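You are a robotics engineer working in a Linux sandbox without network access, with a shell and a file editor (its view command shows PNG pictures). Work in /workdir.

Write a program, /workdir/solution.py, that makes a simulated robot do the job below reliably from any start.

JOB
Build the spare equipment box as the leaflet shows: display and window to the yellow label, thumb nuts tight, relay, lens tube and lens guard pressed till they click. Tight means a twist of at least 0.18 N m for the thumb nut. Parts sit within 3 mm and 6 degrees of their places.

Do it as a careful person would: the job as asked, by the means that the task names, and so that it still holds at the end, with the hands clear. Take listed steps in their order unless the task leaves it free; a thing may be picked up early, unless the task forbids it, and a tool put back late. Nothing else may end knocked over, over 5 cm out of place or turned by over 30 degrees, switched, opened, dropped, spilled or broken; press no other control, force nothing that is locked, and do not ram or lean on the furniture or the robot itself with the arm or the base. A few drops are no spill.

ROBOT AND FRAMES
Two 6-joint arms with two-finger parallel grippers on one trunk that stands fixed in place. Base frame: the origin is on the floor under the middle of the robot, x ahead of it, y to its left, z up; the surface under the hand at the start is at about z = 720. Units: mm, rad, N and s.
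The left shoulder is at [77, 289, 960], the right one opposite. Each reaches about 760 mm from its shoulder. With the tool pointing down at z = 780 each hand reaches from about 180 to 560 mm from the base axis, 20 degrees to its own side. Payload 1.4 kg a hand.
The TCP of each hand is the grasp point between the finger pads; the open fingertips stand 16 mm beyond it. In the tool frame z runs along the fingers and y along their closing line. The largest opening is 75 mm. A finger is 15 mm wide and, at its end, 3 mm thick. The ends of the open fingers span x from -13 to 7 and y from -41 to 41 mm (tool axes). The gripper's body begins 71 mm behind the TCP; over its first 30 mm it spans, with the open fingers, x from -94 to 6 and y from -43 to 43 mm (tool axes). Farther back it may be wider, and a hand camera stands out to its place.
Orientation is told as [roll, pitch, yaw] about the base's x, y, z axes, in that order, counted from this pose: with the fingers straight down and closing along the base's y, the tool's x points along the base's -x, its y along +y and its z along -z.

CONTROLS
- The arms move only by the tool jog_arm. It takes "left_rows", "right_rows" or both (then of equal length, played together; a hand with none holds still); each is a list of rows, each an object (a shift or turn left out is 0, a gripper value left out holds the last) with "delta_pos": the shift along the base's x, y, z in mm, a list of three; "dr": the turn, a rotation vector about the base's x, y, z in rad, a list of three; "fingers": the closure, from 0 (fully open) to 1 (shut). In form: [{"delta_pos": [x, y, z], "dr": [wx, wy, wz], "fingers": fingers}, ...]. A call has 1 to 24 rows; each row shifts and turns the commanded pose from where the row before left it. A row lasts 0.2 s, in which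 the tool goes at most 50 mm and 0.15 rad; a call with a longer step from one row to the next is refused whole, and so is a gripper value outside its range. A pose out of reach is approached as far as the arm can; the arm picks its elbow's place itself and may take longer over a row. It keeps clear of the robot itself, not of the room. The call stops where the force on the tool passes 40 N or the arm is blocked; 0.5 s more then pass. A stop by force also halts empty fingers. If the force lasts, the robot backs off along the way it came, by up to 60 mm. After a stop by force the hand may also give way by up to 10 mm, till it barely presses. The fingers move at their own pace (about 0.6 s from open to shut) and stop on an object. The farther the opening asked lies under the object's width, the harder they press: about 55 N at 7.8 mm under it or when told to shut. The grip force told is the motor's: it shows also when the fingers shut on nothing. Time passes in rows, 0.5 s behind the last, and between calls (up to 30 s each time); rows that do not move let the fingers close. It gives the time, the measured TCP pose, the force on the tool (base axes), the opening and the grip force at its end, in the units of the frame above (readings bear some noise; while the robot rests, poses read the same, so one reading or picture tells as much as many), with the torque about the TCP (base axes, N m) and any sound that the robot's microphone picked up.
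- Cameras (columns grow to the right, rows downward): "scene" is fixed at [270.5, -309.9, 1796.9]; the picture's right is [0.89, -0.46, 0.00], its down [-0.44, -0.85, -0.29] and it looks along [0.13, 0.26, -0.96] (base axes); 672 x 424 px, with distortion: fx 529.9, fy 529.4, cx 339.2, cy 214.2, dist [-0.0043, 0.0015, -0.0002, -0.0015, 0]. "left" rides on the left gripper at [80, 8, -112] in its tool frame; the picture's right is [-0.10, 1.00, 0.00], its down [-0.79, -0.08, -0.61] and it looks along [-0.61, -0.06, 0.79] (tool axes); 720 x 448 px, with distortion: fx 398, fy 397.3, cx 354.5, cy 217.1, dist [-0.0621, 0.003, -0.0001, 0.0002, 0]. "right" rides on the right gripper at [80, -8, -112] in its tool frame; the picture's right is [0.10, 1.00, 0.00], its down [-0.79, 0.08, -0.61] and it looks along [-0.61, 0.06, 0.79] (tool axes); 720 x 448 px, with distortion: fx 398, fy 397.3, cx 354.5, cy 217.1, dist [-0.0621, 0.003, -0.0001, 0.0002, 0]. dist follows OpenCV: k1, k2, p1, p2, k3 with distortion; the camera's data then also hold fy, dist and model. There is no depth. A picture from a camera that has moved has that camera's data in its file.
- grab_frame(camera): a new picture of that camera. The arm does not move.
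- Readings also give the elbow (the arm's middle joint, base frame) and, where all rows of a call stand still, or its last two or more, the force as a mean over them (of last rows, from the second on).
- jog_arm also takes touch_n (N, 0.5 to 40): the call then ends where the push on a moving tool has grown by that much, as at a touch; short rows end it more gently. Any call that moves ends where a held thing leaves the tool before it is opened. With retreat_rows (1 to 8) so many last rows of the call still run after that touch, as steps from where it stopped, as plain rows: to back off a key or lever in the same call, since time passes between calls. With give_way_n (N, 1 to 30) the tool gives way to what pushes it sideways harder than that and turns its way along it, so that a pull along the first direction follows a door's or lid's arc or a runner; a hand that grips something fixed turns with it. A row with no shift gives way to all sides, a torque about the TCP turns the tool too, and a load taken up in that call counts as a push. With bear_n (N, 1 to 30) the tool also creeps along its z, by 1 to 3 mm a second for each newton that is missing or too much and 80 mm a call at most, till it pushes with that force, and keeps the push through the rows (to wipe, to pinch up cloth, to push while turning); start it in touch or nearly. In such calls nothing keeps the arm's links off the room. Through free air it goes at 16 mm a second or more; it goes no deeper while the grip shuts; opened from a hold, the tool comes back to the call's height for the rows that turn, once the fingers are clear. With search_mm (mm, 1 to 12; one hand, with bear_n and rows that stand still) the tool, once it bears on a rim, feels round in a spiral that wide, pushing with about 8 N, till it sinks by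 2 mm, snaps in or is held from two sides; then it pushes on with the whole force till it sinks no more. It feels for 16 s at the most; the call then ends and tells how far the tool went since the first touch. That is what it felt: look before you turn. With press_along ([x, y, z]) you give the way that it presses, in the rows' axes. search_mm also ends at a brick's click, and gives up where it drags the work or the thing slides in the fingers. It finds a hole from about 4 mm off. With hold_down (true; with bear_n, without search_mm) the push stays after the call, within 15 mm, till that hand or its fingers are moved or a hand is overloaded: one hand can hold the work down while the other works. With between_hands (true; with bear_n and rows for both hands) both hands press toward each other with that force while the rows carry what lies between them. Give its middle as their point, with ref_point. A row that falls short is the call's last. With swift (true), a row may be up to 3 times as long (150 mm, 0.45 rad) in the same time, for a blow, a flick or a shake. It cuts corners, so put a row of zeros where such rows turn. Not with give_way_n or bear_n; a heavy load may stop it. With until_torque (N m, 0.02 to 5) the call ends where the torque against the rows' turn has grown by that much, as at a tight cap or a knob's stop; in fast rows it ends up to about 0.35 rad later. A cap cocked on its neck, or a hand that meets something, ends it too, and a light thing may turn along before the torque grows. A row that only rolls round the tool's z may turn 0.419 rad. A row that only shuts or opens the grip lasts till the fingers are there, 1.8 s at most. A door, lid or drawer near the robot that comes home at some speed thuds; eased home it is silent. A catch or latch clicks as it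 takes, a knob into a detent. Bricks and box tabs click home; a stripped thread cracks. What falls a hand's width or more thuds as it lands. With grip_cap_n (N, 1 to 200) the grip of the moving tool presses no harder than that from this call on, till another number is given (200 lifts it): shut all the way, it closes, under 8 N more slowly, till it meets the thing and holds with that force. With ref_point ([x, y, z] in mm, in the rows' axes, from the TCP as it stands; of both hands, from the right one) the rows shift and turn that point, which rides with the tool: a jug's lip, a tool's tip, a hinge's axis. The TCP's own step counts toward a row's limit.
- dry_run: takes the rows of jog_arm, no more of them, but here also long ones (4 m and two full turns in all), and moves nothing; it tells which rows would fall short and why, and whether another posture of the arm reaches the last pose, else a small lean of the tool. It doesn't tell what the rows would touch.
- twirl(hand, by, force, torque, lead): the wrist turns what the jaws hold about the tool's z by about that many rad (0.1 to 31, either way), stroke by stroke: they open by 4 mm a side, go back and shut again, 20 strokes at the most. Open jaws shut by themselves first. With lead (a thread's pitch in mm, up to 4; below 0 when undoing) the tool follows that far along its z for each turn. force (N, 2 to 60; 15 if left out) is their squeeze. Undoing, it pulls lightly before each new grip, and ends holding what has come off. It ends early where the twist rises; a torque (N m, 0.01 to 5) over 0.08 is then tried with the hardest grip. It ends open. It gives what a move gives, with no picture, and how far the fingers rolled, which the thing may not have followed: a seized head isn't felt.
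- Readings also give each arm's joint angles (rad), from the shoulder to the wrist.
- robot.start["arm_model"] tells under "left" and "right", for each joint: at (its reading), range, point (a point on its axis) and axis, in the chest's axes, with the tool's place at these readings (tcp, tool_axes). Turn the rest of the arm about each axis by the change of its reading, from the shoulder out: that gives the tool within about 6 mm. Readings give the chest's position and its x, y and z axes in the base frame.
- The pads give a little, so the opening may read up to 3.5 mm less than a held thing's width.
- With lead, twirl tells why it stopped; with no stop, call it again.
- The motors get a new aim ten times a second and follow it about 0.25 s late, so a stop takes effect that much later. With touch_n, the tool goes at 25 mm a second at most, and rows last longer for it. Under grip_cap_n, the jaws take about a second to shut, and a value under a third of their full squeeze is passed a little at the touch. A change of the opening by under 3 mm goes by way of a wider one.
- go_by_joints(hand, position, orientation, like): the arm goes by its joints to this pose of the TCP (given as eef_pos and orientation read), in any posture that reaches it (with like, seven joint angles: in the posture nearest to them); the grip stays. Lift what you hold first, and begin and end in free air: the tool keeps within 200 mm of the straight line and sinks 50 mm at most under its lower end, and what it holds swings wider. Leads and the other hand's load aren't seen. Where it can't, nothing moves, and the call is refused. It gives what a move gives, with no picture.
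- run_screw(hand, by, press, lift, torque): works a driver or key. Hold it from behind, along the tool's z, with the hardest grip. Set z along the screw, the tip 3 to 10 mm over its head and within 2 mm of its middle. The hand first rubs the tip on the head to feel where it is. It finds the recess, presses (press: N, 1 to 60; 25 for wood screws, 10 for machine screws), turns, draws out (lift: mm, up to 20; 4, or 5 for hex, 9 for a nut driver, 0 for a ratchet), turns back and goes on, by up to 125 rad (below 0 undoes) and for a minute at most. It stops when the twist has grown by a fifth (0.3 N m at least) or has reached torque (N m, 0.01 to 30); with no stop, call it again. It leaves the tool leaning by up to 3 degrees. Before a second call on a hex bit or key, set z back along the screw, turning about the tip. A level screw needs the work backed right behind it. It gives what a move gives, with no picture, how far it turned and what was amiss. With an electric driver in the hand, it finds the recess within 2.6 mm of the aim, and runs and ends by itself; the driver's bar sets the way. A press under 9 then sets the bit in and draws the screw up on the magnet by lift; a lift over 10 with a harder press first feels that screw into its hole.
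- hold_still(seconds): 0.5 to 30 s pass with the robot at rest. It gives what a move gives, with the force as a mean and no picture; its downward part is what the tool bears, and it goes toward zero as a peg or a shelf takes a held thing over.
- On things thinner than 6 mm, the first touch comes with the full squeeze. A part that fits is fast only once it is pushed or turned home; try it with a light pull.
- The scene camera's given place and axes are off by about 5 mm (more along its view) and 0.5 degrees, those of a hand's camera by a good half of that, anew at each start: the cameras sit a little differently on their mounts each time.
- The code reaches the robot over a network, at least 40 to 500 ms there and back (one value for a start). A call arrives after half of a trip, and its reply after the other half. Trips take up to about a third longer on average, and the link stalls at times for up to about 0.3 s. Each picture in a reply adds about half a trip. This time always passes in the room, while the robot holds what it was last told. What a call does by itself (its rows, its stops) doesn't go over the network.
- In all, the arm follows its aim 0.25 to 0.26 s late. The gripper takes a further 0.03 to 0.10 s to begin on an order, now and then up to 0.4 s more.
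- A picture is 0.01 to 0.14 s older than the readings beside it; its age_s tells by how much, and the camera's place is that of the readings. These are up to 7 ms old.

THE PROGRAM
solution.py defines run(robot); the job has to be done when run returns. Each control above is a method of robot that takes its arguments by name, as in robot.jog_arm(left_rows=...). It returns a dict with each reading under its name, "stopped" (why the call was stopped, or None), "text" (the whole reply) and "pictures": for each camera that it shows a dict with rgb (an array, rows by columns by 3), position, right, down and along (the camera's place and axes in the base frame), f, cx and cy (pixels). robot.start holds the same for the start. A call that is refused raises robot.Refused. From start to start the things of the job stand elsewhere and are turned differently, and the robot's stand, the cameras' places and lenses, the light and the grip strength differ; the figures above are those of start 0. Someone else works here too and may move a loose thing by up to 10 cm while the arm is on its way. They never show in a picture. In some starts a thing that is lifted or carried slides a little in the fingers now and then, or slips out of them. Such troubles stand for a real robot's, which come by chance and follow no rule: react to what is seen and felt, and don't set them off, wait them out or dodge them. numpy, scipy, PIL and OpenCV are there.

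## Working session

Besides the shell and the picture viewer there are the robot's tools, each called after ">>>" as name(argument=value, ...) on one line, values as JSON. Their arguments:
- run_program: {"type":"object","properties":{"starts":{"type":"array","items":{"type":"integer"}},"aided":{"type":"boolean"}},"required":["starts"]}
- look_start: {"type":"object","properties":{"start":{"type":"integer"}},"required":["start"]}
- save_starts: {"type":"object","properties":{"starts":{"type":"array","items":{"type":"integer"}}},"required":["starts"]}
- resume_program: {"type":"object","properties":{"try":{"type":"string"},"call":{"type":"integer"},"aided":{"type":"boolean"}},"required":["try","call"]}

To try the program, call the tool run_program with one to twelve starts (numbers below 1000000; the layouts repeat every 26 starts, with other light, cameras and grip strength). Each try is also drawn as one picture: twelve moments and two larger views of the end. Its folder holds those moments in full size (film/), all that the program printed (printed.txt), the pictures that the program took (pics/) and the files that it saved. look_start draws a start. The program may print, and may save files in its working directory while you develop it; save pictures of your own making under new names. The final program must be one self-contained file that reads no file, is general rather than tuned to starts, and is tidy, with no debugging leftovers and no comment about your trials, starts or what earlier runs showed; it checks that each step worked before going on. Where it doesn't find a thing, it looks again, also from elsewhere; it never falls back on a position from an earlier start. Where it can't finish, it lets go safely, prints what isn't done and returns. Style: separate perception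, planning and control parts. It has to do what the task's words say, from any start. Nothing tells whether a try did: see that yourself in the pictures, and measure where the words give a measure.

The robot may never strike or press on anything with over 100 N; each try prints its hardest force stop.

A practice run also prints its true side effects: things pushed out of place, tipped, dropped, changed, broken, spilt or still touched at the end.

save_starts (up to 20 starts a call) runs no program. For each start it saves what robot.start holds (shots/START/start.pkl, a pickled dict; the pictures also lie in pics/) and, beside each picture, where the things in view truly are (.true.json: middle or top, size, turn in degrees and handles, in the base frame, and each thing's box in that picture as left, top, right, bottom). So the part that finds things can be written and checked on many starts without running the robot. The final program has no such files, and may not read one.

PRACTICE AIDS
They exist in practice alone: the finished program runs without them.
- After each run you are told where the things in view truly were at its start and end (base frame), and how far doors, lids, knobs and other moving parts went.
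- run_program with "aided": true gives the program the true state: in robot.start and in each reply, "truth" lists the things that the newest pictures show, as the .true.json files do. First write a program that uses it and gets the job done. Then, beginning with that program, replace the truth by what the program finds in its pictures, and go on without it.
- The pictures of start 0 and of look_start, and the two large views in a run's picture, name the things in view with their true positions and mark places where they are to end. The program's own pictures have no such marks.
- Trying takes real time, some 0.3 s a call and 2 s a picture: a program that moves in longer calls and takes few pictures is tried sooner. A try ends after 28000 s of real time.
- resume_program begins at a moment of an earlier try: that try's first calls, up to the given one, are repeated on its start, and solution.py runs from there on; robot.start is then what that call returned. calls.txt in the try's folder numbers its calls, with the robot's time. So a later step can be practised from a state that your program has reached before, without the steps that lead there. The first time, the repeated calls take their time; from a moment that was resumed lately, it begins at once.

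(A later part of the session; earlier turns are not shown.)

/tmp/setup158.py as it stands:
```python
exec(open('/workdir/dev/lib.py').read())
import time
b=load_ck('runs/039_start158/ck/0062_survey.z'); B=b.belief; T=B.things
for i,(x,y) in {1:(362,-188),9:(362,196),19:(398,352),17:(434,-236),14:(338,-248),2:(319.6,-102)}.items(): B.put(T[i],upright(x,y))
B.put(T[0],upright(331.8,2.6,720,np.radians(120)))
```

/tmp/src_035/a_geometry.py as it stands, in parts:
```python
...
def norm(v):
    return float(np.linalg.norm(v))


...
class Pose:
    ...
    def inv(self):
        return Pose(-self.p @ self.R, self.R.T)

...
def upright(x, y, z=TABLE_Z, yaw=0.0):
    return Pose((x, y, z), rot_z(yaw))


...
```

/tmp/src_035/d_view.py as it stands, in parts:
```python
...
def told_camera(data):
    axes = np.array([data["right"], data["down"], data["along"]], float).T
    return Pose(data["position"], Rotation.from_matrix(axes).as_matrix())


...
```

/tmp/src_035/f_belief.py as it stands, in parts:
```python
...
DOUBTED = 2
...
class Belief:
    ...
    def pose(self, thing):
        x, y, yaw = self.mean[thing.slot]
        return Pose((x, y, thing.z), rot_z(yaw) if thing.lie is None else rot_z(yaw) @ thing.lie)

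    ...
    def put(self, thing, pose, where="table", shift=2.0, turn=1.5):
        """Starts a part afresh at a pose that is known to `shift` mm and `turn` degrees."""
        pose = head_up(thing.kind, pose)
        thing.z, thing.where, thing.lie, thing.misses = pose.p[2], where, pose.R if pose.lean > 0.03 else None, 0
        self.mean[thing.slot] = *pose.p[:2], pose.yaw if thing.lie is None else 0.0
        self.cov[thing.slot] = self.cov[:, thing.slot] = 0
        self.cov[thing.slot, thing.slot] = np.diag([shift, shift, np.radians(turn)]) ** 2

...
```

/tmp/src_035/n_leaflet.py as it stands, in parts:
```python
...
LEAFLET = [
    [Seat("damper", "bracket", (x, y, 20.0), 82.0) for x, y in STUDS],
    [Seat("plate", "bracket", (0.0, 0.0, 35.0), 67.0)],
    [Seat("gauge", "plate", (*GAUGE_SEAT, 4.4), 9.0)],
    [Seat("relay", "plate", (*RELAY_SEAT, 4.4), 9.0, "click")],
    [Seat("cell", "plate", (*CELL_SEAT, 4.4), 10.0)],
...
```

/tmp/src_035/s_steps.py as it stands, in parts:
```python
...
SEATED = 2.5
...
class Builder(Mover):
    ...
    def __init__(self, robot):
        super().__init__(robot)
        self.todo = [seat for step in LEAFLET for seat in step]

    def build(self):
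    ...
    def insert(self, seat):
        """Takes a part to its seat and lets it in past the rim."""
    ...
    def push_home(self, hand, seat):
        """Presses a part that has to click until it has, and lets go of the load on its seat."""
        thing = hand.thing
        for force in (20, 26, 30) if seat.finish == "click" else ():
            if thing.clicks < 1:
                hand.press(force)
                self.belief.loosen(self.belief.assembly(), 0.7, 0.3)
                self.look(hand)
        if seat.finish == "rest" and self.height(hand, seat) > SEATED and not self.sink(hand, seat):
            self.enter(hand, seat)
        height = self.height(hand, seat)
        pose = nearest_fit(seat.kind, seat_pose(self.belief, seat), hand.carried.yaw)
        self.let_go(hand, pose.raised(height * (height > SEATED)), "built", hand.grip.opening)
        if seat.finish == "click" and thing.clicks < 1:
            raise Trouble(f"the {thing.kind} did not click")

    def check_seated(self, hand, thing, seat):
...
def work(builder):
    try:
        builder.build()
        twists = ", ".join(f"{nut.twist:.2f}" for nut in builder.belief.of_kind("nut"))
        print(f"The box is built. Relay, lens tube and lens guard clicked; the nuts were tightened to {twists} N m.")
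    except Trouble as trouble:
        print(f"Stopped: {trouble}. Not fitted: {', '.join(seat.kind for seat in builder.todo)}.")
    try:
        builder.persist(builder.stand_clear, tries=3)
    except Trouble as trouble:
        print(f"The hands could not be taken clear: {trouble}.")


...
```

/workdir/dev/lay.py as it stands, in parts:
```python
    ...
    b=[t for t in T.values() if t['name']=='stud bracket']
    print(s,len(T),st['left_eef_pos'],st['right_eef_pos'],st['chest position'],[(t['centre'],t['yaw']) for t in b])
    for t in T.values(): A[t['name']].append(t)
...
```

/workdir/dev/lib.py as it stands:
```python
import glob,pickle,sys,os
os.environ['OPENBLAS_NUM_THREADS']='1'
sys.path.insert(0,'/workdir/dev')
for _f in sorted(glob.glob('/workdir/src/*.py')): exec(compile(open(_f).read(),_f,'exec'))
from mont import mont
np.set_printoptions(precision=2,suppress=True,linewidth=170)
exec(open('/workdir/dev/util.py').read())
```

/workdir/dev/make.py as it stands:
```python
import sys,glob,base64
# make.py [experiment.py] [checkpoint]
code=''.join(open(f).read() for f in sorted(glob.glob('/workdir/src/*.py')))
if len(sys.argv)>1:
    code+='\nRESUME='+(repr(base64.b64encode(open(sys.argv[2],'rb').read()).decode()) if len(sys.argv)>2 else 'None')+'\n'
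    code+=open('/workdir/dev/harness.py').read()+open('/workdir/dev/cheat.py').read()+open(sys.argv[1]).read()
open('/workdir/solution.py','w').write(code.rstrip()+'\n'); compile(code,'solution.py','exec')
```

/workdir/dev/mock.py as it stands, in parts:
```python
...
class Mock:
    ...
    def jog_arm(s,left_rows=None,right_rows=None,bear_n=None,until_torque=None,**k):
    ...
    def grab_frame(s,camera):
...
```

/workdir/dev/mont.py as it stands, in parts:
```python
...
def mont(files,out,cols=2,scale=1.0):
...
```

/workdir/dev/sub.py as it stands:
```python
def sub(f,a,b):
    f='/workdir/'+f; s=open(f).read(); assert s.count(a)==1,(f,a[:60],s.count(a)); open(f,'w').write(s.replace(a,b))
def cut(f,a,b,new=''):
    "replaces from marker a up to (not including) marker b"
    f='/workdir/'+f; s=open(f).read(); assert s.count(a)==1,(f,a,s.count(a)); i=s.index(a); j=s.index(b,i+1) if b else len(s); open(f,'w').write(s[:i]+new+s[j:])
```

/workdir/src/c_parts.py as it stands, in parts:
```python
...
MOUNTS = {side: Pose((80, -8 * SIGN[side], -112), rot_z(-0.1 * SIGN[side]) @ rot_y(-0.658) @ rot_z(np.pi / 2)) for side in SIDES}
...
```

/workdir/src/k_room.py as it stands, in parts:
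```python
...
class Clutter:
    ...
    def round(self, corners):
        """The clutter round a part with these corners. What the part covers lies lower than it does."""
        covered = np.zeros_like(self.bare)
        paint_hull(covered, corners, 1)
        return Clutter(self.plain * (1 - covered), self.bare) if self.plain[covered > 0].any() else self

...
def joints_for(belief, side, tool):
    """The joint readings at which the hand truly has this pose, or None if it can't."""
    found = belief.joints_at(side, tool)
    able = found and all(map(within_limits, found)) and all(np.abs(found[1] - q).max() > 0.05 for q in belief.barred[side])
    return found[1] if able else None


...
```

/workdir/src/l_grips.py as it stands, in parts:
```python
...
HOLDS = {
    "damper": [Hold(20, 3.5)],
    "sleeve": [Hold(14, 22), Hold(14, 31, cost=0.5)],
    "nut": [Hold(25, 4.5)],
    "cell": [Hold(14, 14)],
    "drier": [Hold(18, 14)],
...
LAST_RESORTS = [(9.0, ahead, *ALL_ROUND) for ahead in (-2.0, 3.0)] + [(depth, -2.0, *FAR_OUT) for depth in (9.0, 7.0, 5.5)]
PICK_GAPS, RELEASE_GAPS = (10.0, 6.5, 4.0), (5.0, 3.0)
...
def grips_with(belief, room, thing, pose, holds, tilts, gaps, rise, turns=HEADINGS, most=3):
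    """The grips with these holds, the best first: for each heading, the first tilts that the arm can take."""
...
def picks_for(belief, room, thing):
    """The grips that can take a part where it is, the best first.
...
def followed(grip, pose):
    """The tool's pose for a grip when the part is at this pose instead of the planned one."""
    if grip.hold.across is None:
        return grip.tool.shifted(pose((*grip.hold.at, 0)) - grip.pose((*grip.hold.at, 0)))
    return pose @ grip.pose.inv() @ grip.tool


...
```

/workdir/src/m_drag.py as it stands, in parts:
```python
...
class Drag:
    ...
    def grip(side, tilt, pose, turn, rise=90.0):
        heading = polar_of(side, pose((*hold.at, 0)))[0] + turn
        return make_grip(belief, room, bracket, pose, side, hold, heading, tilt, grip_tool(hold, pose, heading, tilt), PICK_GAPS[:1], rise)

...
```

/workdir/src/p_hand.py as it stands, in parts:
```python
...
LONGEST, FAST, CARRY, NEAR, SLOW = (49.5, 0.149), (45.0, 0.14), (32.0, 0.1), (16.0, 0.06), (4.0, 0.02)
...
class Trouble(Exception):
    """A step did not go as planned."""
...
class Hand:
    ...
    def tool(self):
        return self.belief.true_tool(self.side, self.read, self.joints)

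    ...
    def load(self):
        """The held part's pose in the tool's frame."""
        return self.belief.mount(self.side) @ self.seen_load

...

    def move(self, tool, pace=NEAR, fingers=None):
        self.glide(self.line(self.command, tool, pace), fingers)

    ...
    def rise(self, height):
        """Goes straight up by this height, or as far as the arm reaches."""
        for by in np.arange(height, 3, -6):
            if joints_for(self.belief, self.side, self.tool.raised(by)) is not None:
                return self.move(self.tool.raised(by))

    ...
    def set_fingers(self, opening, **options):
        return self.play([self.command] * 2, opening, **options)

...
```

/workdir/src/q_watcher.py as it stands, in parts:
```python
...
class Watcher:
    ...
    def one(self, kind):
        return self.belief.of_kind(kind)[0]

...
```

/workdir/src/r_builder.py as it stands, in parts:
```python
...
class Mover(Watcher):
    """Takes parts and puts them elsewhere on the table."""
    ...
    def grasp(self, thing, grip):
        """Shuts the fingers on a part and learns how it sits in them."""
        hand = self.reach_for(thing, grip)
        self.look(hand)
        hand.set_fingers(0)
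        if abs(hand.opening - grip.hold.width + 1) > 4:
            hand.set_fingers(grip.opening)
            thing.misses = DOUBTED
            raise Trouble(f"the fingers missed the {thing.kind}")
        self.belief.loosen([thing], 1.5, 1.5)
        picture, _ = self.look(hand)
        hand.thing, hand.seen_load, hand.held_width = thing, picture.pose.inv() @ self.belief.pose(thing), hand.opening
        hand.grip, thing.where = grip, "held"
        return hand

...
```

```bash
cd /workdir; cat > /tmp/v.py <<'E'
import sys,glob,re,cv2,numpy as np
sys.path.insert(0,'/workdir/dev'); from mont import mont
def pics(r): return sorted(glob.glob(f'/workdir/runs/{r}/pics/*.png'),key=lambda f:int(re.findall(r'(\d+)_\w+.png',f)[0]))
def tile(f):
    im=cv2.imread(f)[100:260,270:440].copy(); cv2.putText(im,f.split('/')[-3][-3:]+' '+f.split('/')[-1][:-4],(3,14),0,0.45,(0,255,255),1); return im
T=[]
for r in ('040_start203','040_start210'):
    S=[]
    for f in pics(r)[30:-42]:
        c=cv2.imread(f)[130:230,320:390].astype(int)
        if ((c[...,2]>1.9*c[...,1]+12)&(c[...,1]<1.4*c[...,0]+6)).sum()>150: S.append(f)
    print(len(S)); S=S[:32]; T+=[tile(f) for f in S]+[np.zeros((160,170,3),np.uint8)]*(-len(S)%8)
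mont(T,'/tmp/a.png',8)
E
python /tmp/v.py; cat > solution.py <<'E'
import numpy as np, time
def run(robot):
    def show(tag,r):
        extra=[l for l in r['text'].splitlines() if not l.startswith(('left','right','chest','t:','stops so'))]
        print(tag, np.round(r.get('left_eef_pos',[0]),1), np.round(r.get('left_ft_force',[0]),1), r.get('left_opening'), [e[:60] for e in extra])
        return r
    def go(tag,rows): return show(tag,robot.jog_arm(left_rows=rows+[{'delta_pos':[0,0,0]}]))
    def jog(dz): return go(f'jog {dz}',[{'delta_pos':[0,0,dz/2]}]*2)
    jog(4.0)
    W=[('dr',[0,0,.12]),('dr',[.035,0,0]),('dr',[0,.035,0]),('delta_pos',[2.5,0,0]),('delta_pos',[0,2.5,0])]
    for k,v in W:
        if 'snap' in go(f'{k}{v}',[{k:(s*np.array(v)).tolist()} for s in (1,1,0,-1,-1,-1,-1,0,1,1)])['text']: break
    jog(9.0)
    for i in range(4): jog(5.0)
    jog(15.0)
    robot.grab_frame(camera='left')
E
```

```text
15
19
```

>>> resume_program(try="040_start210", call=1040)

```text
start 210: the program ran to its end; ended at 1973 s after 13 calls; force stops 0; side effects: eb guard is still touched; picture: runs/043_start210/film.png
truly, at the start (base frame, mm): stud bracket middle [597.0, -18.0, 771.0], turned -145.0 degrees; damper middle [323.0, 281.0, 727.0], turned 72.0 degrees; spacer sleeve middle [446.0, 238.0, 743.0], turned -166.0 degrees; damper middle [332.0, 14.0, 727.0], turned 136.0 degrees; spacer sleeve middle [483.0, 117.0, 743.0], turned -41.0 degrees; damper middle [372.0, 285.0, 727.0], turned 72.0 degrees; spacer sleeve middle [452.0, 4.0, 743.0], turned -157.0 degrees; damper middle [326.0, -100.0, 727.0], turned 75.0 degrees; spacer sleeve middle [646.0, 136.0, 743.0], turned 175.0 degrees; carrier plate middle [596.0, 250.0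, 727.0], turned -94.0 degrees; spare gauge middle [596.0, -362.0, 741.0], turned -98.0 degrees; backup cell middle [537.0, 113.0, 737.0], turned 34.0 degrees; drier cartridge middle [404.0, 46.0, 737.0], turned 73.0 degrees; hood middle [572.0, -215.0, 755.0], turned -174.0 degrees; thumb nut middle [410.0, -9.0, 727.0], turned 175.0 degrees; thumb nut middle [435.0, -159.0, 727.0], turned -21.0 degrees
truly, at the end (base frame, mm): stud bracket middle [331.0, 6.0, 771.0], turned 120.0 degrees; damper middle [336.0, 76.0, 747.0], turned 37.0 degrees; spacer sleeve middle [268.0, 36.0, 783.0], turned -103.0 degrees; damper middle [267.0, 36.0, 747.0], turned 177.0 degrees; spacer sleeve middle [336.0, 75.0, 783.0], turned 138.0 degrees; carrier plate middle [330.0, 6.0, 762.0], turned 120.0 degrees; spare gauge middle [353.0, 19.0, 781.0], turned 121.0 degrees; hood middle [331.0, 5.0, 794.0], turned 120.0 degrees; thumb nut middle [336.0, 76.0, 816.0], turned 75.0 degrees; thumb nut middle [325.0, -65.0, 816.0], turned -42.0 degrees; thumb nut middle [267.0, 36.0, 816.0], turned 11.0 degrees; thumb nut middle [394.0, -24.0, 816.0], turned 25.0 degrees; lens tube middle [353.0, 19.0, 809.0], turned -33.0 degrees; lens guard middle [351.0, 17.0, 852.0], turned 115.0 degrees
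jog 4.0 [349.4  29.6 832.4] [-1.5  1.7 13.7] 23.3 []
dr[0, 0, 0.12] [349.9  30.3 832.5] [ 3.  -1.9 13.8] 23.3 []
dr[0.035, 0, 0] [349.4  29.3 832.4] [-1.   2.3 12.6] 23.3 []
dr[0, 0.035, 0] [349.7  29.6 832.2] [ 2.5 -1.7 13.8] 23.3 []
delta_pos[2.5, 0, 0] [350.2  30.3 832.1] [-0.9  1.4 12.6] 23.3 []
delta_pos[0, 2.5, 0] [350.2  30.2 832.1] [ 1.9 -1.8 14.3] 23.3 []
jog 9.0 [350.5  29.5 834.2] [-2.8  3.1  0.5] 23.3 []
jog 5.0 [350.6  28.5 836.4] [ 0.9 -0.6 -2.1] 23.3 []
jog 5.0 [350.6  28.3 840.6] [ 1.2 -0.9 -1.6] 23.3 []
jog 5.0 [350.6  28.5 844.3] [ 1.6 -0.9 -4.5] 23.3 []
jog 5.0 [349.4  29.1 851. ] [ 1.  -1.2 -1.9] 23.3 ['heard: pop, pop']
jog 15.0 [349.3  29.  867.4] [-0.3 -0.2 -1.5] 23.3 []
```

```bash
cd /workdir; cp /tmp/solution_040.py solution.py; ls runs/043_start210/pics
```

```text
1106_left.json
1106_left.png
1119_left.json
1119_left.png
```

View /tmp/a.png

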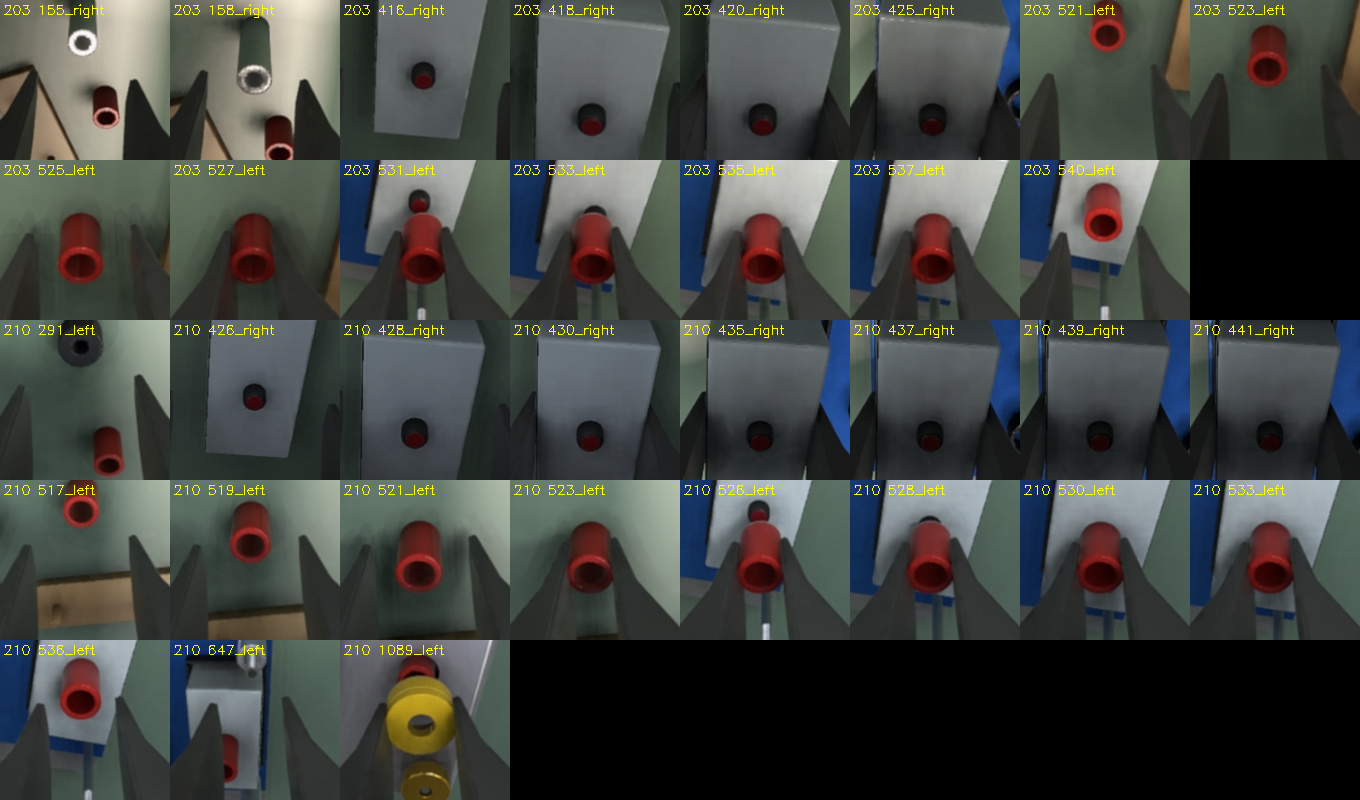

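```bash
cd /workdir; cp -r src /tmp/src_040; cat > /tmp/e.py <<'E'
import sys; sys.path.insert(0,'/workdir/dev')
from sub import sub
sub('src/s_steps.py','''        self.todo = [seat for step in LEAFLET for seat in step]
''','''        self.todo, self.unheard = [seat for step in LEAFLET for seat in step], []
''')
sub('src/s_steps.py','''        """Presses a part that has to click until it has, and lets go of the load on its seat."""
''','''        """Presses a part that has to click until it has, and lets go of the load on its seat.

        If no click is heard, the part is gripped anew and pressed again; if it then sits right, it is only reported."""
''')
sub('src/s_steps.py','''            raise Trouble(f"the {thing.kind} did not click")
''','''            self.unheard.append(thing)
            if height > SEATED or self.unheard.count(thing) < 3:
                raise Trouble(f"no click was heard from the {thing.kind}")
''')
sub('src/s_steps.py','''        print(f"The box is built. Relay, lens tube and lens guard clicked; the nuts were tightened to {twists} N m.")
''','''        print(f"The box is built. The nuts were tightened to {twists} N m.")
        for kind in ("relay", "tube", "guard"):
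            print(f"The {kind}", "clicked." if builder.one(kind).clicks > 0 else "is pressed onto its seat, but no click was heard.")
''')
E
python /tmp/e.py; grep -n "snap" dev/*.py | cut -c1-200 | head -5; cat dev/f.py | head -20
(cat dev/f.py; echo; echo "Hand.listen=lambda self,reply: reply") > /tmp/deaf.py
(timeout 100 python dev/m.py dev/f.py -b -1 28 2>&1 | cut -c1-400) & (timeout 100 python dev/m.py /tmp/deaf.py -b -1 34 2>&1 | cut -c1-600); wait; grep -h "^The \|^Stopped" /tmp/mock/28/* /tmp/mock/34/* 2>/dev/null | head
```

```text
dev/mock.py:109:                if seat and seat.finish=='click' and th[1].p[2]<g.p[2]+seat.entry-1 and not s.turned.get(id(th)): s.turned[id(th)]=1; text='heard: snap'
trace_all()
def with_ck(name,tag):
    f=getattr(Builder,name)
    def g(self,*a):
        r=f(self,*a)
        if D.save: self.stage=name; checkpoint(self,tag(*a))
        return r
    setattr(Builder,name,g)
with_ck('survey',lambda:'survey'); with_ck('draw_bracket',lambda:'drawn'); with_ck('fit',lambda s:s.kind)
def run(robot):
    robot=Spy(robot)
    try:
        if RESUME:
            W=restore(robot); Builder.survey=lambda s:None
            if W.stage=='fit': Builder.draw_bracket=lambda s:None; W.todo.pop(0)
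        else: W=Builder(robot)
        D.worker=W; work(W)
    except Exception: note(traceback.format_exc()); print('CRASH',traceback.format_exc()[-300:])
    print(f'calls {D.calls} pics {D.npic} cpu {time.process_time():.0f} troubles',list(dict.fromkeys(D.troubles))[:12])
34 built 7 t 419 cpu 14 [] Stopped: no click was heard from the relay.  calls 206 pics 117 cpu 14 troubles ['202:no click was heard from the relay']
28 built 20 t 1464 cpu 32 []  calls 615 pics 257 cpu 32 troubles []
```

```bash
cd /workdir; cat > /tmp/t2.py <<'E'
exec(open('/tmp/setup158.py').read())
import json
B.put(T[0],upright(328,-48,720,np.radians(88))); B.put(T[2],upright(204,-50))
B.put(T[1],upright(290,11,739.5),'built'); B.put(T[3],upright(287,-105,739.5),'built'); B.put(T[7],upright(400,-450))
g=picks_for(B,b.room(T[2]),T[2]); print(len(g))
for x in [x for x in g if not x.blockers][:10]: print(x.side,x.hold.floor,x.hold.ahead,np.degrees([x.tilt,x.heading]),x.opening,round(x.cost,1),x.tool.p,x.tool(MOUNTS[x.side].p))
for n in (238,279,281,283,321,323,325):
    d=json.load(open(f'/workdir/runs/040_start202/pics/{n}_left.json')); t=told_camera(d)@MOUNTS['left'].inv(); print(n,d['position'],t.p,t.R[:,2])
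room=b.room(T[2])
for depth,ahead,tilts,turns in LAST_RESORTS[:2]:
    g=grips_with(B,room,T[2],B.pose(T[2]),[replace(HOLDS['damper'][0],floor=5.7,ahead=ahead)],tilts,PICK_GAPS,30.0,turns,None)
    print([(x.side,*np.degrees([x.tilt,x.heading]).round().tolist()) for x in g if not x.blockers])
E
timeout 60 python /tmp/t2.py; sed -n 236,262p runs/040_start202/calls.txt | tr '\n' ';'
```

```text
42
right 5.7000000000000455 -2.0 [-28.     4.06] 33.0 3.0 [206.66 -49.81 742.64] [189.22 -59.07 879.09]
left 5.7000000000000455 -2.0 [  46.   -155.64] 33.0 5.4 [211.4  -46.65 741.85] [338.72   2.23 762.1 ]
238 [189.9, 176.5, 849.9] [250.53 117.2  741.2 ] [ 0.04 -0.01 -1.  ]
279 [333.2, -5.7, 811.2] [205.99 -53.77 788.52] [-0.64 -0.29 -0.71]
281 [331.9, -4.3, 783.1] [204.66 -52.32 760.49] [-0.64 -0.29 -0.71]
283 [331.9, -4.2, 782.3] [204.66 -52.26 759.73] [-0.65 -0.29 -0.71]
321 [334.0, -5.9, 812.5] [206.88 -54.03 789.42] [-0.64 -0.29 -0.71]
323 [332.0, -5.6, 784.0] [204.39 -52.64 761.43] [-0.65 -0.29 -0.71]
325 [332.2, -5.4, 784.1] [204.6  -52.5  761.58] [-0.65 -0.29 -0.71]
[('right', -28.0, 4.0), ('left', 46.0, -156.0)]
[('right', -28.0, 4.0)]
236 431.3 s jog_arm;237 436.8 s jog_arm;238 438.9 s jog_arm;239 439.0 s grab_frame;240 447.0 s jog_arm;241 449.0 s jog_arm;242 454.5 s jog_arm;243 459.3 s jog_arm;244 459.4 s grab_frame;245 460.8 s jog_arm;246 460.9 s grab_frame;247 461.8 s jog_arm;248 461.9 s grab_frame;249 463.3 s jog_arm;250 464.5 s jog_arm;251 465.7 s jog_arm;252 469.6 s jog_arm;253 469.7 s grab_frame;254 475.4 s jog_arm;255 477.6 s jog_arm;256 483.1 s jog_arm;257 485.1 s jog_arm;258 485.2 s grab_frame;259 492.9 s jog_arm;260 494.9 s jog_arm;261 500.6 s jog_arm;262 505.4 s jog_arm;
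```

```bash
cd /workdir; md5sum solution.py /tmp/solution_040.py; diff -r src /tmp/src_040; grep -n "'-1'\|\"-1\"\|'-b'" dev/m.py | cut -c1-220; sed -n 1,14p dev/m.py | cut -c1-200
```

```text
9b7d0632cee7337b909f162cf2db66ea  solution.py
9b7d0632cee7337b909f162cf2db66ea  /tmp/solution_040.py
diff -r src/s_steps.py /tmp/src_040/s_steps.py
15c15
<         self.todo, self.unheard = [seat for step in LEAFLET for seat in step], []
---
>         self.todo = [seat for step in LEAFLET for seat in step]
137,139c137
<         """Presses a part that has to click until it has, and lets go of the load on its seat.
< 
<         If no click is heard, the part is gripped anew and pressed again; if it then sits right, it is only reported."""
---
>         """Presses a part that has to click until it has, and lets go of the load on its seat."""
152,154c150
<             self.unheard.append(thing)
<             if height > SEATED or self.unheard.count(thing) < 3:
<                 raise Trouble(f"no click was heard from the {thing.kind}")
---
>             raise Trouble(f"the {thing.kind} did not click")
219,221c215
<         print(f"The box is built. The nuts were tightened to {twists} N m.")
<         for kind in ("relay", "tube", "guard"):
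<             print(f"The {kind}", "clicked." if builder.one(kind).clicks > 0 else "is pressed onto its seat, but no click was heard.")
---
>         print(f"The box is built. Relay, lens tube and lens guard clicked; the nuts were tightened to {twists} N m.")
6:if '-1' in sys.argv: Builder.persist.__kwdefaults__['tries']=1
7:if '-b' in sys.argv: go_blind(); patch_look=lambda W:None
# m.py experiment [-s(urvey for real)] [-p(ictures)] start... : runs the experiment on the mock; logs in /tmp/mock/N
exec(open('/workdir/dev/lib.py').read()); RESUME=None; HOOK=None
for f in ('harness','cheat','mock'): exec(compile(open(f'/workdir/dev/{f}.py').read(),f,'exec'))
if '-s' not in sys.argv: Watcher.survey=quick_survey
D.save='-p' in sys.argv
if '-1' in sys.argv: Builder.persist.__kwdefaults__['tries']=1
if '-b' in sys.argv: go_blind(); patch_look=lambda W:None
exec(compile(open(sys.argv[1]).read(),sys.argv[1],'exec'))
import shutil
for n in [int(a) for a in sys.argv[2:] if a[0]!='-']:
    shutil.rmtree(f'/tmp/mock/{n}',ignore_errors=True); os.makedirs(f'/tmp/mock/{n}'); os.chdir(f'/tmp/mock/{n}'); D.out=None; D.calls=D.npic=D.depth=0; D.troubles=[]; t0=time.process_time()
    M=mock_for(26+n%26,n); M.hook=HOOK; buf=io.StringIO(); sys.stdout=buf; run(M); sys.stdout=sys.__stdout__; out=buf.getvalue().split('\n')
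    D.worker.refusal=None; open('end.z','wb').write(zlib.compress(dumps((D.worker,0)))); cv2.imwrite('end.png',plan_picture(D.worker,D.worker.todo[0].kind if D.worker.todo else None))
    print(n,'built',sum(bool(t[2]) for t in M.things),'t',round(M.t),'cpu',round(time.process_time()-t0),M.events[:8],out[0].split('Not f')[0][:60] if 'Stopped' in out[0] else '',out[-2],flush=True)
```

```bash
cd /workdir; cat > /tmp/e.py <<'E'
import sys; sys.path.insert(0,'/workdir/dev')
from sub import sub
sub('src/r_builder.py','''            hand.set_fingers(grip.opening)
            thing.misses = DOUBTED
''','''            hand.set_fingers(grip.opening)
            hand.bar_if_short(followed(grip, self.belief.pose(thing)))
            thing.misses = DOUBTED
''')
sub('src/p_hand.py','''    def move(self, tool, pace=NEAR, fingers=None):
''','''    def bar_if_short(self, tool):
        """Keeps later plans away from a pose if the hand has come to rest well short of it."""
        joints = joints_for(self.belief, self.side, tool)
        if joints is not None and norm(self.tool.p - tool.p) > 12:
            self.belief.barred[self.side].append(joints)

    def move(self, tool, pace=NEAR, fingers=None):
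''')
E
python /tmp/e.py
cat > /tmp/say.py <<'E'
_work=work
def work(b):
    import contextlib,io
    s=io.StringIO()
    with contextlib.redirect_stdout(s): _work(b)
    print(s.getvalue()); sys.__stdout__.write(repr(s.getvalue())+f' barred {[len(v) for v in b.belief.barred.values()]}\n')
E
(cat dev/f.py /tmp/say.py; echo "Hand.listen=lambda self,reply: reply") > /tmp/deaf.py
cat dev/f.py /tmp/say.py > /tmp/plain.py
(cat dev/f.py /tmp/say.py; cat <<'E'
_rf=Mover.reach_for; BAD=[]
def rf(self,thing,grip):
    hand=_rf(self,thing,grip)
    if not BAD: BAD.append((thing,grip.side,grip.tilt,grip.heading))
    t,s,a,h=BAD[0]
    if t is thing and s==grip.side and a==grip.tilt and abs(h-grip.heading)<0.03: hand.rise(18 if thing.kind=='damper' else 30)
    return hand
Mover.reach_for=rf
E
) > /tmp/short.py
(timeout 150 python dev/m.py /tmp/short.py -b 37 2>&1 | cut -c1-500) & (timeout 150 python dev/m.py /tmp/deaf.py -b 34 2>&1 | cut -c1-600); wait
(timeout 100 python dev/m.py /tmp/plain.py -b -1 41 2>&1 | cut -c1-400) & (timeout 100 python dev/m.py /tmp/plain.py -b -1 45 2>&1 | cut -c1-400); wait; grep -m4 -E " pick |TROUBLE" /tmp/mock/37/log.txt | cut -c1-140
```

```text
'Stopped: the fingers missed the guard. Not fitted: guard.\n' barred [0, 0]
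34 built 20 t 1665 cpu 31 [(1620, 'HIT right guard'), (1627, 'HIT right guard'), (1634, 'HIT right guard'), (1642, 'HIT right guard'), (1649, 'HIT right guard'), (1657, 'HIT right guard')] Stopped: the fingers missed the guard.  calls 757 pics 340 cpu 31 troubles ['202:no click was heard from the relay', '217:no click was heard from the relay', '283:no click was heard from the tube', '297:no click was heard from the tube', '719:no click was heard from the guard', '725:the fingers missed the guard', '731:the fingers missed the guard', '737:the fingers missed the guard', '743:the fingers missed 
'The box is built. The nuts were tightened to 0.50, 0.50, 0.50, 0.50 N m.\nThe relay clicked.\nThe tube clicked.\nThe guard clicked.\n' barred [0, 0]
37 built 20 t 1586 cpu 39 []  calls 674 pics 287 cpu 39 troubles []
'The box is built. The nuts were tightened to 0.50, 0.50, 0.50, 0.50 N m.\nThe relay clicked.\nThe tube clicked.\nThe guard clicked.\n' barred [0, 0]
45 built 20 t 1578 cpu 42 []  calls 684 pics 295 cpu 41 troubles []
'The box is built. The nuts were tightened to 0.50, 0.50, 0.50, 0.50 N m.\nThe relay clicked.\nThe tube clicked.\nThe guard clicked.\n' barred [0, 0]
41 built 20 t 1617 cpu 42 []  calls 709 pics 309 cpu 41 troubles []
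[2 7s]   pick damper#1 G(left w20 t0 h-47 o40 c0.0 at[316.  27. 740.] )
[14 28s]   pick tube#10 G(left w16 t0 h-45 o36 c0.0 at[356.   4. 743.] )
[24 44s]   pick drier#9 G(right w18 t0 h34 o38 c0.0 at[365. -96. 750.] )
[35 66s]   pick nut#17 G(left w25 t0 h-98 o45 c0.3 at[404.  31. 740.] )
```

```bash
cd /workdir; cat > /tmp/v.py <<'E'
import sys,glob,re,cv2,numpy as np
sys.path.insert(0,'/workdir/dev'); from mont import mont
def pics(r): return sorted(glob.glob(f'/workdir/runs/{r}/pics/*.png'),key=lambda f:int(re.findall(r'(\d+)_\w+.png',f)[0]))
A=[];B=[]
for s in (200,201,203,204,205,206,207,208,209,210):
    im=cv2.resize(cv2.imread(pics(f'040_start{s}')[-1]),(360,224),interpolation=cv2.INTER_AREA); cv2.putText(im,str(s),(3,18),0,0.6,(0,255,255),2)
    f=cv2.resize(cv2.imread(sorted(glob.glob(f'/workdir/runs/040_start{s}/film/11*'))[0]),(360,224),interpolation=cv2.INTER_AREA)
    A+=[im,f]
mont(A,'/tmp/a.png',4)
E
python /tmp/v.py
```

```text
(no output)
```

View /tmp/a.png

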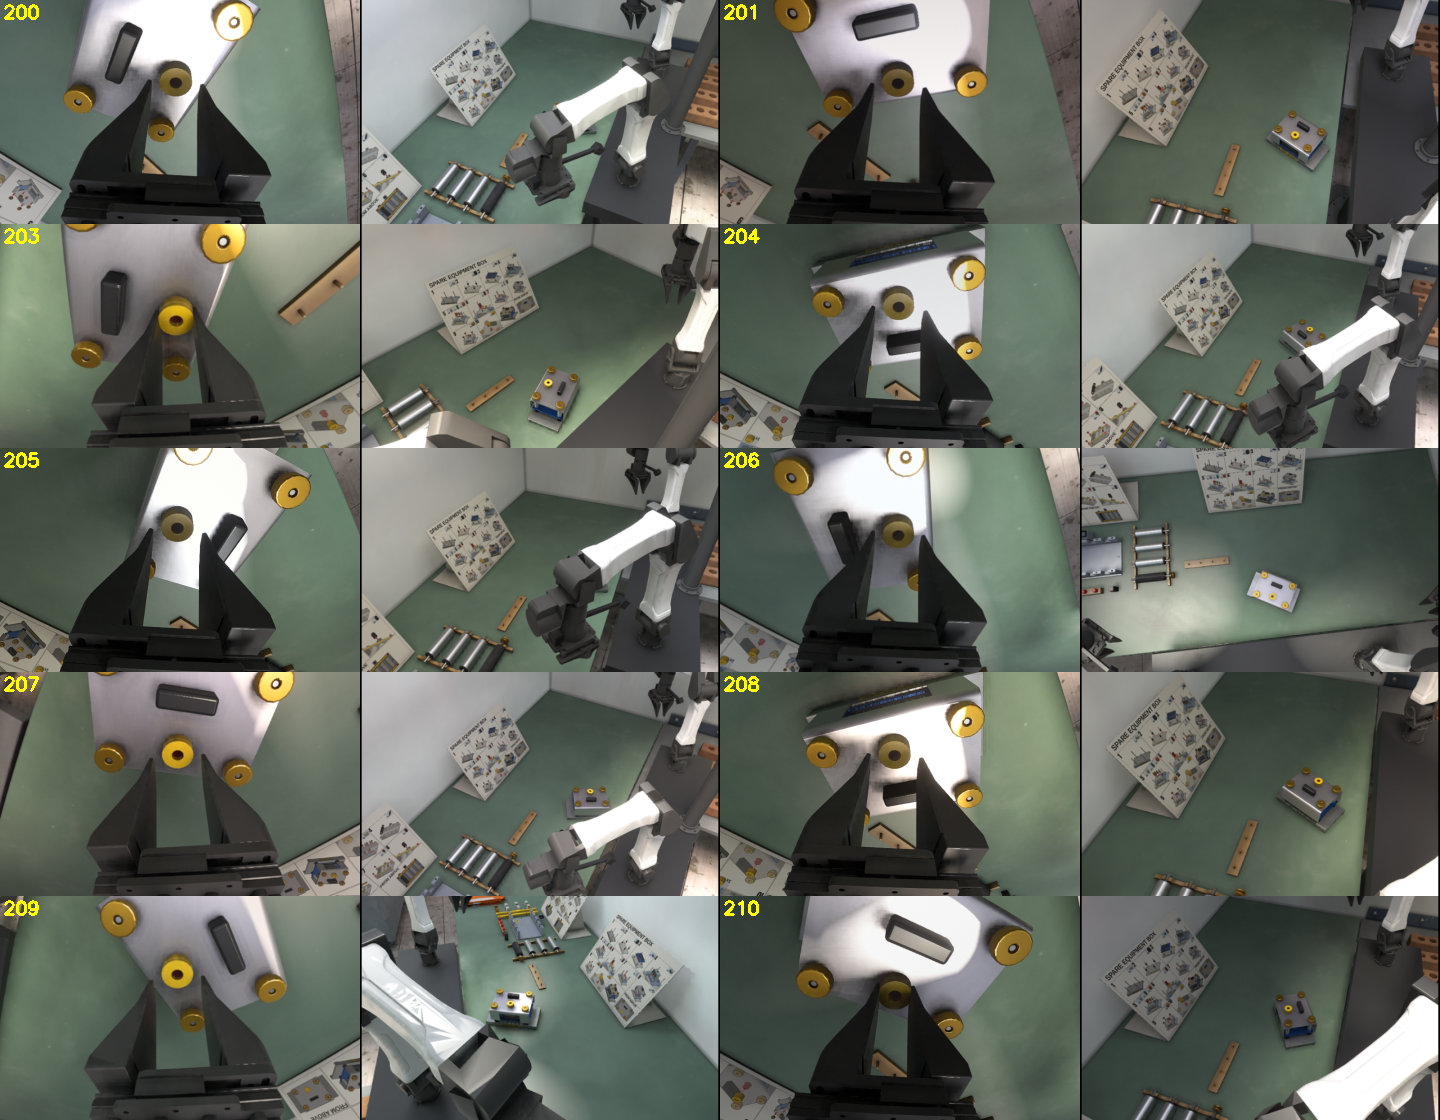

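```bash
cd /workdir; awk -F'[][ ]' '$2>=706 && $2<=726' /tmp/mock/34/log.txt | cut -c1-170 | tail -32; sed -n 72,125p dev/mock.py | cut -c1-230; sed -i 's/hand.rise(18 if thing.kind==.damper. else 30)/hand.rise(35)/' /tmp/short.py; timeout 100 python dev/m.py /tmp/short.py -b 37 2>&1 | cut -c1-400; grep -m4 -E " pick |TROUBLE" /tmp/mock/37/log.txt | cut -c1-140
```

```text
[708 1591s]  park left
[709 1595s]    ~ jog_a r 14 [ 34.9 151.9 102.7]  at [339.5, -50.6, 864.1] F [0, 0, 0] M [0, 0, 0] op 24.7  
[709 1595s]  enter right Seat(guard (0.0, 0.0, 16.4))
[710 1597s]     ~ jog_a r 9 [ -0.3   0.5 -19.2]  at [338.6, -50.0, 844.8] F [0, 0, 0] M [0, 0, 0] op 24.7  
[711 1601s]     ~ jog_a r 12 [  0.4   0.  -11.1]  at [338.6, -50.0, 837.3] F [0, 0, 0] M [0, 0, 0] op 24.7  
[711 1601s]   sink right Seat(guard (0.0, 0.0, 16.4))
[712 1602s]      ~ jog_a r 3 [-0.   0.1 -3.4]  at [338.9, -49.8, 837.3] F [0, 0, 0] M [0, 0, 0] op 24.7  
[712 1602s]    -> True
[712 1602s]  push_home right Seat(guard (0.0, 0.0, 16.4))
[713 1605s]     ~ jog_a r 10 [0. 0. 0.] {'bear_n': np.int64(20)} at [338.9, -49.8, 834.3] F [0, 0, 0] M [0, 0, 0] op 24.7  heard: snap
[714 1606s]     ~ jog_a r 2 [0.  0.  6.7]  at [339.0, -49.9, 834.3] F [0, 0, 0] M [0, 0, 0] op 24.7  
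[715 1608s]     ~ jog_a r 10 [0. 0. 0.] {'bear_n': np.int64(26)} at [339.0, -49.9, 834.3] F [0, 0, 0] M [0, 0, 0] op 24.7  
[716 1609s]     ~ jog_a r 2 [0.  0.  8.7]  at [338.9, -49.5, 834.3] F [0, 0, 0] M [0, 0, 0] op 24.7  
[717 1612s]     ~ jog_a r 10 [0. 0. 0.] {'bear_n': np.int64(30)} at [338.9, -49.5, 834.3] F [0, 0, 0] M [0, 0, 0] op 24.7  
[718 1613s]     ~ jog_a r 2 [ 0.  0. 10.]  at [338.6, -48.9, 834.3] F [0, 0, 0] M [0, 0, 0] op 24.7  
[719 1614s]     ~ jog_a r 2 [0. 0. 0.]  at [338.6, -48.9, 834.3] F [0, 0, 0] M [0, 0, 0] op 36.0  
[719 1614s]   TROUBLE no click was heard from the guard 
[720 1616s]   ~ jog_a r 3 [ 0.2 -0.3 29.4]  at [339.2, -50.0, 858.9] F [0, 0, 0] M [0, 0, 0] op 36.0  
[720 1616s] fit Seat(guard (0.0, 0.0, 16.4))
[720 1616s]  retake guard#20 Seat(guard (0.0, 0.0, 16.4))
[720 1616s]   park left
[721 1617s]     ~ jog_a r 3 [ 0.1 -1.  16.8]  at [340.3, -50.9, 874.4] F [0, 0, 0] M [0, 0, 0] op 36.0  
[722 1618s]     ~ jog_a r 3 [ -0.9   0.5 -28. ]  at [339.2, -50.6, 848.0] F [0, 0, 0] M [0, 0, 0] op 36.0  
[723 1619s]     ~ jog_a r 2 [ -0.3   0.3 -13.9]  at [337.6, -50.0, 834.4] F [0, 0, 0] M [0, 0, 0] op 36.0  
[723 1619s]   EVENT HIT right guard
[724 1620s]     ~ jog_a r 2 [0. 0. 0.]  at [337.6, -50.0, 834.4] F [0, 0, 0] M [0, 0, 0] op 14.7  
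[725 1622s]     ~ jog_a r 2 [0. 0. 0.]  at [337.6, -50.0, 834.4] F [0, 0, 0] M [0, 0, 0] op 36.0  
[725 1622s]   TROUBLE the fingers missed the guard 
[726 1623s]   ~ jog_a r 4 [-0.2 -0.4 43.4]  at [337.6, -51.1, 876.7] F [0, 0, 0] M [0, 0, 0] op 36.0  
[726 1623s] fit Seat(guard (0.0, 0.0, 16.4))
[726 1623s]  retake guard#20 Seat(guard (0.0, 0.0, 16.4))
[726 1623s]   park left
        th=s.held[d][0]; s.held[d]=None; s.open[d]=0; s.event(f'SLIP {th[0]} {lie is not None}')
        others=[(SHAPES[t[0]],t[1]) for t in s.things if t is not th]
        for n in range(200):
            p=resting(th[0],rot_z(s.rng.uniform(0,6.3))@(np.eye(3) if lie is None else lie),np.array([*(th[1].p[:2]+s.rng.normal(size=2)*(away+n)),TABLE_Z]))
            if all(sh.distance(q.inv()(p(SHAPES[th[0]].skin))).min()>1 for sh,q in others) and (s.clutter is None or s.clutter.bare[floor_cells(p(SHAPES[th[0]].corners))].all()): break
        th[1],th[2]=p,None
    def fingers(s,d,want):
        if s.held[d]:
            if want>s.open[d]+1.5: s.drop(d); s.open[d]=want
            return
        T=s.true(d); c=T(PINCH)
        if want<s.open[d]:
            for th in s.things:
                frame,holds=holds_at(th[0],th[1])
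                for hold in holds+([] if toppled(th[1]) else SPARE_HOLDS.get(th[0],[])):
                    l=frame.inv()(c)-(*hold.at,0); ok=hold.across is None or abs(np.sin(np.arctan2(T.R[1,1],T.R[0,1])-frame.yaw-hold.across))<0.3
                    if ok and norm(l[:2])<9 and hold.floor<l[2]<hold.floor+28 and want<hold.width<s.open[d]+1:
                        if th[0]!='bracket': th[1]=th[1].shifted(T.R[:,1]*((c-frame((*hold.at,0)))@T.R[:,1])*(1,1,0))
                        s.held[d]=(th,hold.at if th[0]=='bracket' else T.inv()@th[1]); s.open[d]=hold.width-1.3; return
        s.open[d]=want
    def jog_arm(s,left_rows=None,right_rows=None,bear_n=None,until_torque=None,**k):
        text=''
        for d,rows in (('left',left_rows),('right',right_rows)):
            assert rows is None or 1<=len(rows)<=24
            for n,r in enumerate(rows or ()):
                dp,dr=np.array(r.get('delta_pos',(0,0,0)),float),np.array(r.get('dr',(0,0,0)),float)
                if norm(dp)>50 or norm(dr)>0.15: raise MockRefused(f'row too long {dp} {dr}')
            for n,r in enumerate(rows or ()):
                dp,dr=np.array(r.get('delta_pos',(0,0,0)),float),np.array(r.get('dr',(0,0,0)),float)
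                if 'fingers' in r: s.fingers(d,75*(1-r['fingers']))
                c=Pose(s.cmd[d].p+dp,rot_of(dr)@s.cmd[d].R); q=inverse(d,c); s.t+=0.2
                if q is None or abs(q[3])>1.5 or abs(q[5])>2.06: s.cmd[d]=s.read[d]; s.event('out of reach'); return s.reply('out of reach')
                s.cmd[d]=c; s.goto(d,c.shifted(s.rng.normal(size=3)*0.4) if norm(dp)>0 else s.read[d])
                if s.hook and s.hook(s,d): s.cmd[d]=s.read[d]; return s.reply('heard: thud','the held thing left the tool')
                if until_torque and s.torque[d]>until_torque-0.05: s.cmd[d]=s.read[d]; return s.reply('','the torque grew')
            if rows and bear_n and s.held[d]:
                th=s.held[d][0]; seat,g=s.seat_under(th)
                if seat and seat.finish=='click' and th[1].p[2]<g.p[2]+seat.entry-1 and not s.turned.get(id(th)): s.turned[id(th)]=1; text='heard: snap'
                s.goto(d,s.read[d].raised(-30)); s.cmd[d]=s.read[d].raised(-bear_n/2)
        s.t+=0.7; return s.reply(text)
    def hold_still(s,seconds): s.t+=seconds; return s.reply()
    def grab_frame(s,camera):
        s.t+=0.3; data=dict(s.start['pictures'][camera]); P=Picture(camera,data,s.read[camera],None,0); P.pose=s.true(camera)@s.B.mount(camera)
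        c=s.read[camera]@MOUNTS[camera]; data.update(position=c.p+(1,-1,0.5),right=c.R[:,0],down=c.R[:,1],along=c.R[:,2])
        h,w=P.rgb.shape[:2]
        if camera not in s.rays: s.rays[camera]=P.rays(np.stack(np.meshgrid(np.arange(w),np.arange(h)),-1).astype(float)).astype(np.float32)
        im=np.empty((h,w,3),np.float32); im[:]=(98,128,108); depth=np.full((h,w),1e9,np.float32); R=s.rays[camera]
        for shape,pose,kind in [(SHAPES[k],p,k) for k,p,_ in s.things]+s.junk:
            if not in_view(P,shape,pose): continue
            cam=pose.inv()@P.pose
            for n,(solid,hull) in enumerate(zip(shape.solids,shape.hulls)):
                u=P.project(pose(hull)); x0,y0=np.maximum(u.min(0)-3,0).astype(int); x1,y1=np.minimum(u.max(0)+4,(w,h)).astype(int)
                if x1<=x0 or y1<=y0: continue
                way=R[y0:y1,x0:x1].reshape(-1,3)@cam.R.T; a,b=solid.span(cam.p,way); X=cam.p+way*a[:,None]; top=X[:,2]>hull[:,2].max()-0.02
'The box is built. The nuts were tightened to 0.50, 0.51, 0.50, 0.50 N m.\nThe relay clicked.\nThe tube clicked.\nThe guard clicked.\n' barred [1, 0]
37 built 20 t 1608 cpu 51 []  calls 683 pics 290 cpu 50 troubles ['9:the fingers missed the damper']
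[2 7s]   pick damper#1 G(left w20 t0 h-47 o40 c0.0 at[316.  27. 740.] )
[9 20s]    TROUBLE the fingers missed the damper 
[10 21s]   pick damper#1 G(right w20 t0 h52 o40 c0.0 at[316.  28. 740.] )
[23 49s]   pick tube#10 G(left w16 t0 h-45 o36 c0.0 at[356.   4. 743.] )
```

```bash
cd /workdir; python - <<'E'
import sys; sys.path.insert(0,'/workdir/dev')
from sub import sub
sub('dev/mock.py','''            for th in s.things:
                frame,holds=''','''            for th in sorted(s.things,key=lambda t:t[0]!='guard'):
                frame,holds=''')
E
(timeout 120 python dev/m.py /tmp/deaf.py -b 34 2>&1 | cut -c1-420) & (timeout 120 python dev/m.py /tmp/plain.py -b -1 50 2>&1 | cut -c1-300); wait
python dev/make.py; diff /tmp/solution_040.py solution.py; cd /tmp && python -c "
import runpy; m=runpy.run_path('/workdir/solution.py'); print(m['run'])"; grep -cE "truth|pickle|open\(|imwrite" /workdir/solution.py
```

```text
'The box is built. The nuts were tightened to 0.50, 0.50, 0.51, 0.50 N m.\nThe relay clicked.\nThe tube clicked.\nThe guard clicked.\n' barred [0, 0]
50 built 20 t 1482 cpu 41 []  calls 646 pics 283 cpu 41 troubles []
'The box is built. The nuts were tightened to 0.50, 0.50, 0.50, 0.47 N m.\nThe relay is pressed onto its seat, but no click was heard.\nThe tube is pressed onto its seat, but no click was heard.\nThe guard is pressed onto its seat, but no click was heard.\n' barred [0, 0]
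34 built 20 t 1659 cpu 44 []  calls 746 pics 337 cpu 44 troubles ['202:no click was heard from the relay', '217:no click was heard from the relay', '283:no click was heard from the tube', '297:no click was heard from the tube', '719:no click was heard from the guard', '731:no click was heard from the guard']
2372a2373,2378
>     def bar_if_short(self, tool):
>         """Keeps later plans away from a pose if the hand has come to rest well short of it."""
>         joints = joints_for(self.belief, self.side, tool)
>         if joints is not None and norm(self.tool.p - tool.p) > 12:
>             self.belief.barred[self.side].append(joints)
> 
2624a2631
>             hand.bar_if_short(followed(grip, self.belief.pose(thing)))
2757c2764
<         self.todo = [seat for step in LEAFLET for seat in step]
---
>         self.todo, self.unheard = [seat for step in LEAFLET for seat in step], []
2879c2886,2888
<         """Presses a part that has to click until it has, and lets go of the load on its seat."""
---
>         """Presses a part that has to click until it has, and lets go of the load on its seat.
> 
>         If no click is heard, the part is gripped anew and pressed again; if it then sits right, it is only reported."""
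2892c2901,2903
<             raise Trouble(f"the {thing.kind} did not click")
---
>             self.unheard.append(thing)
>             if height > SEATED or self.unheard.count(thing) < 3:
>                 raise Trouble(f"no click was heard from the {thing.kind}")
2957c2968,2970
<         print(f"The box is built. Relay, lens tube and lens guard clicked; the nuts were tightened to {twists} N m.")
---
>         print(f"The box is built. The nuts were tightened to {twists} N m.")
>         for kind in ("relay", "tube", "guard"):
>             print(f"The {kind}", "clicked." if builder.one(kind).clicks > 0 else "is pressed onto its seat, but no click was heard.")
<function run at 0x7f0df4ba37e0>
0
```

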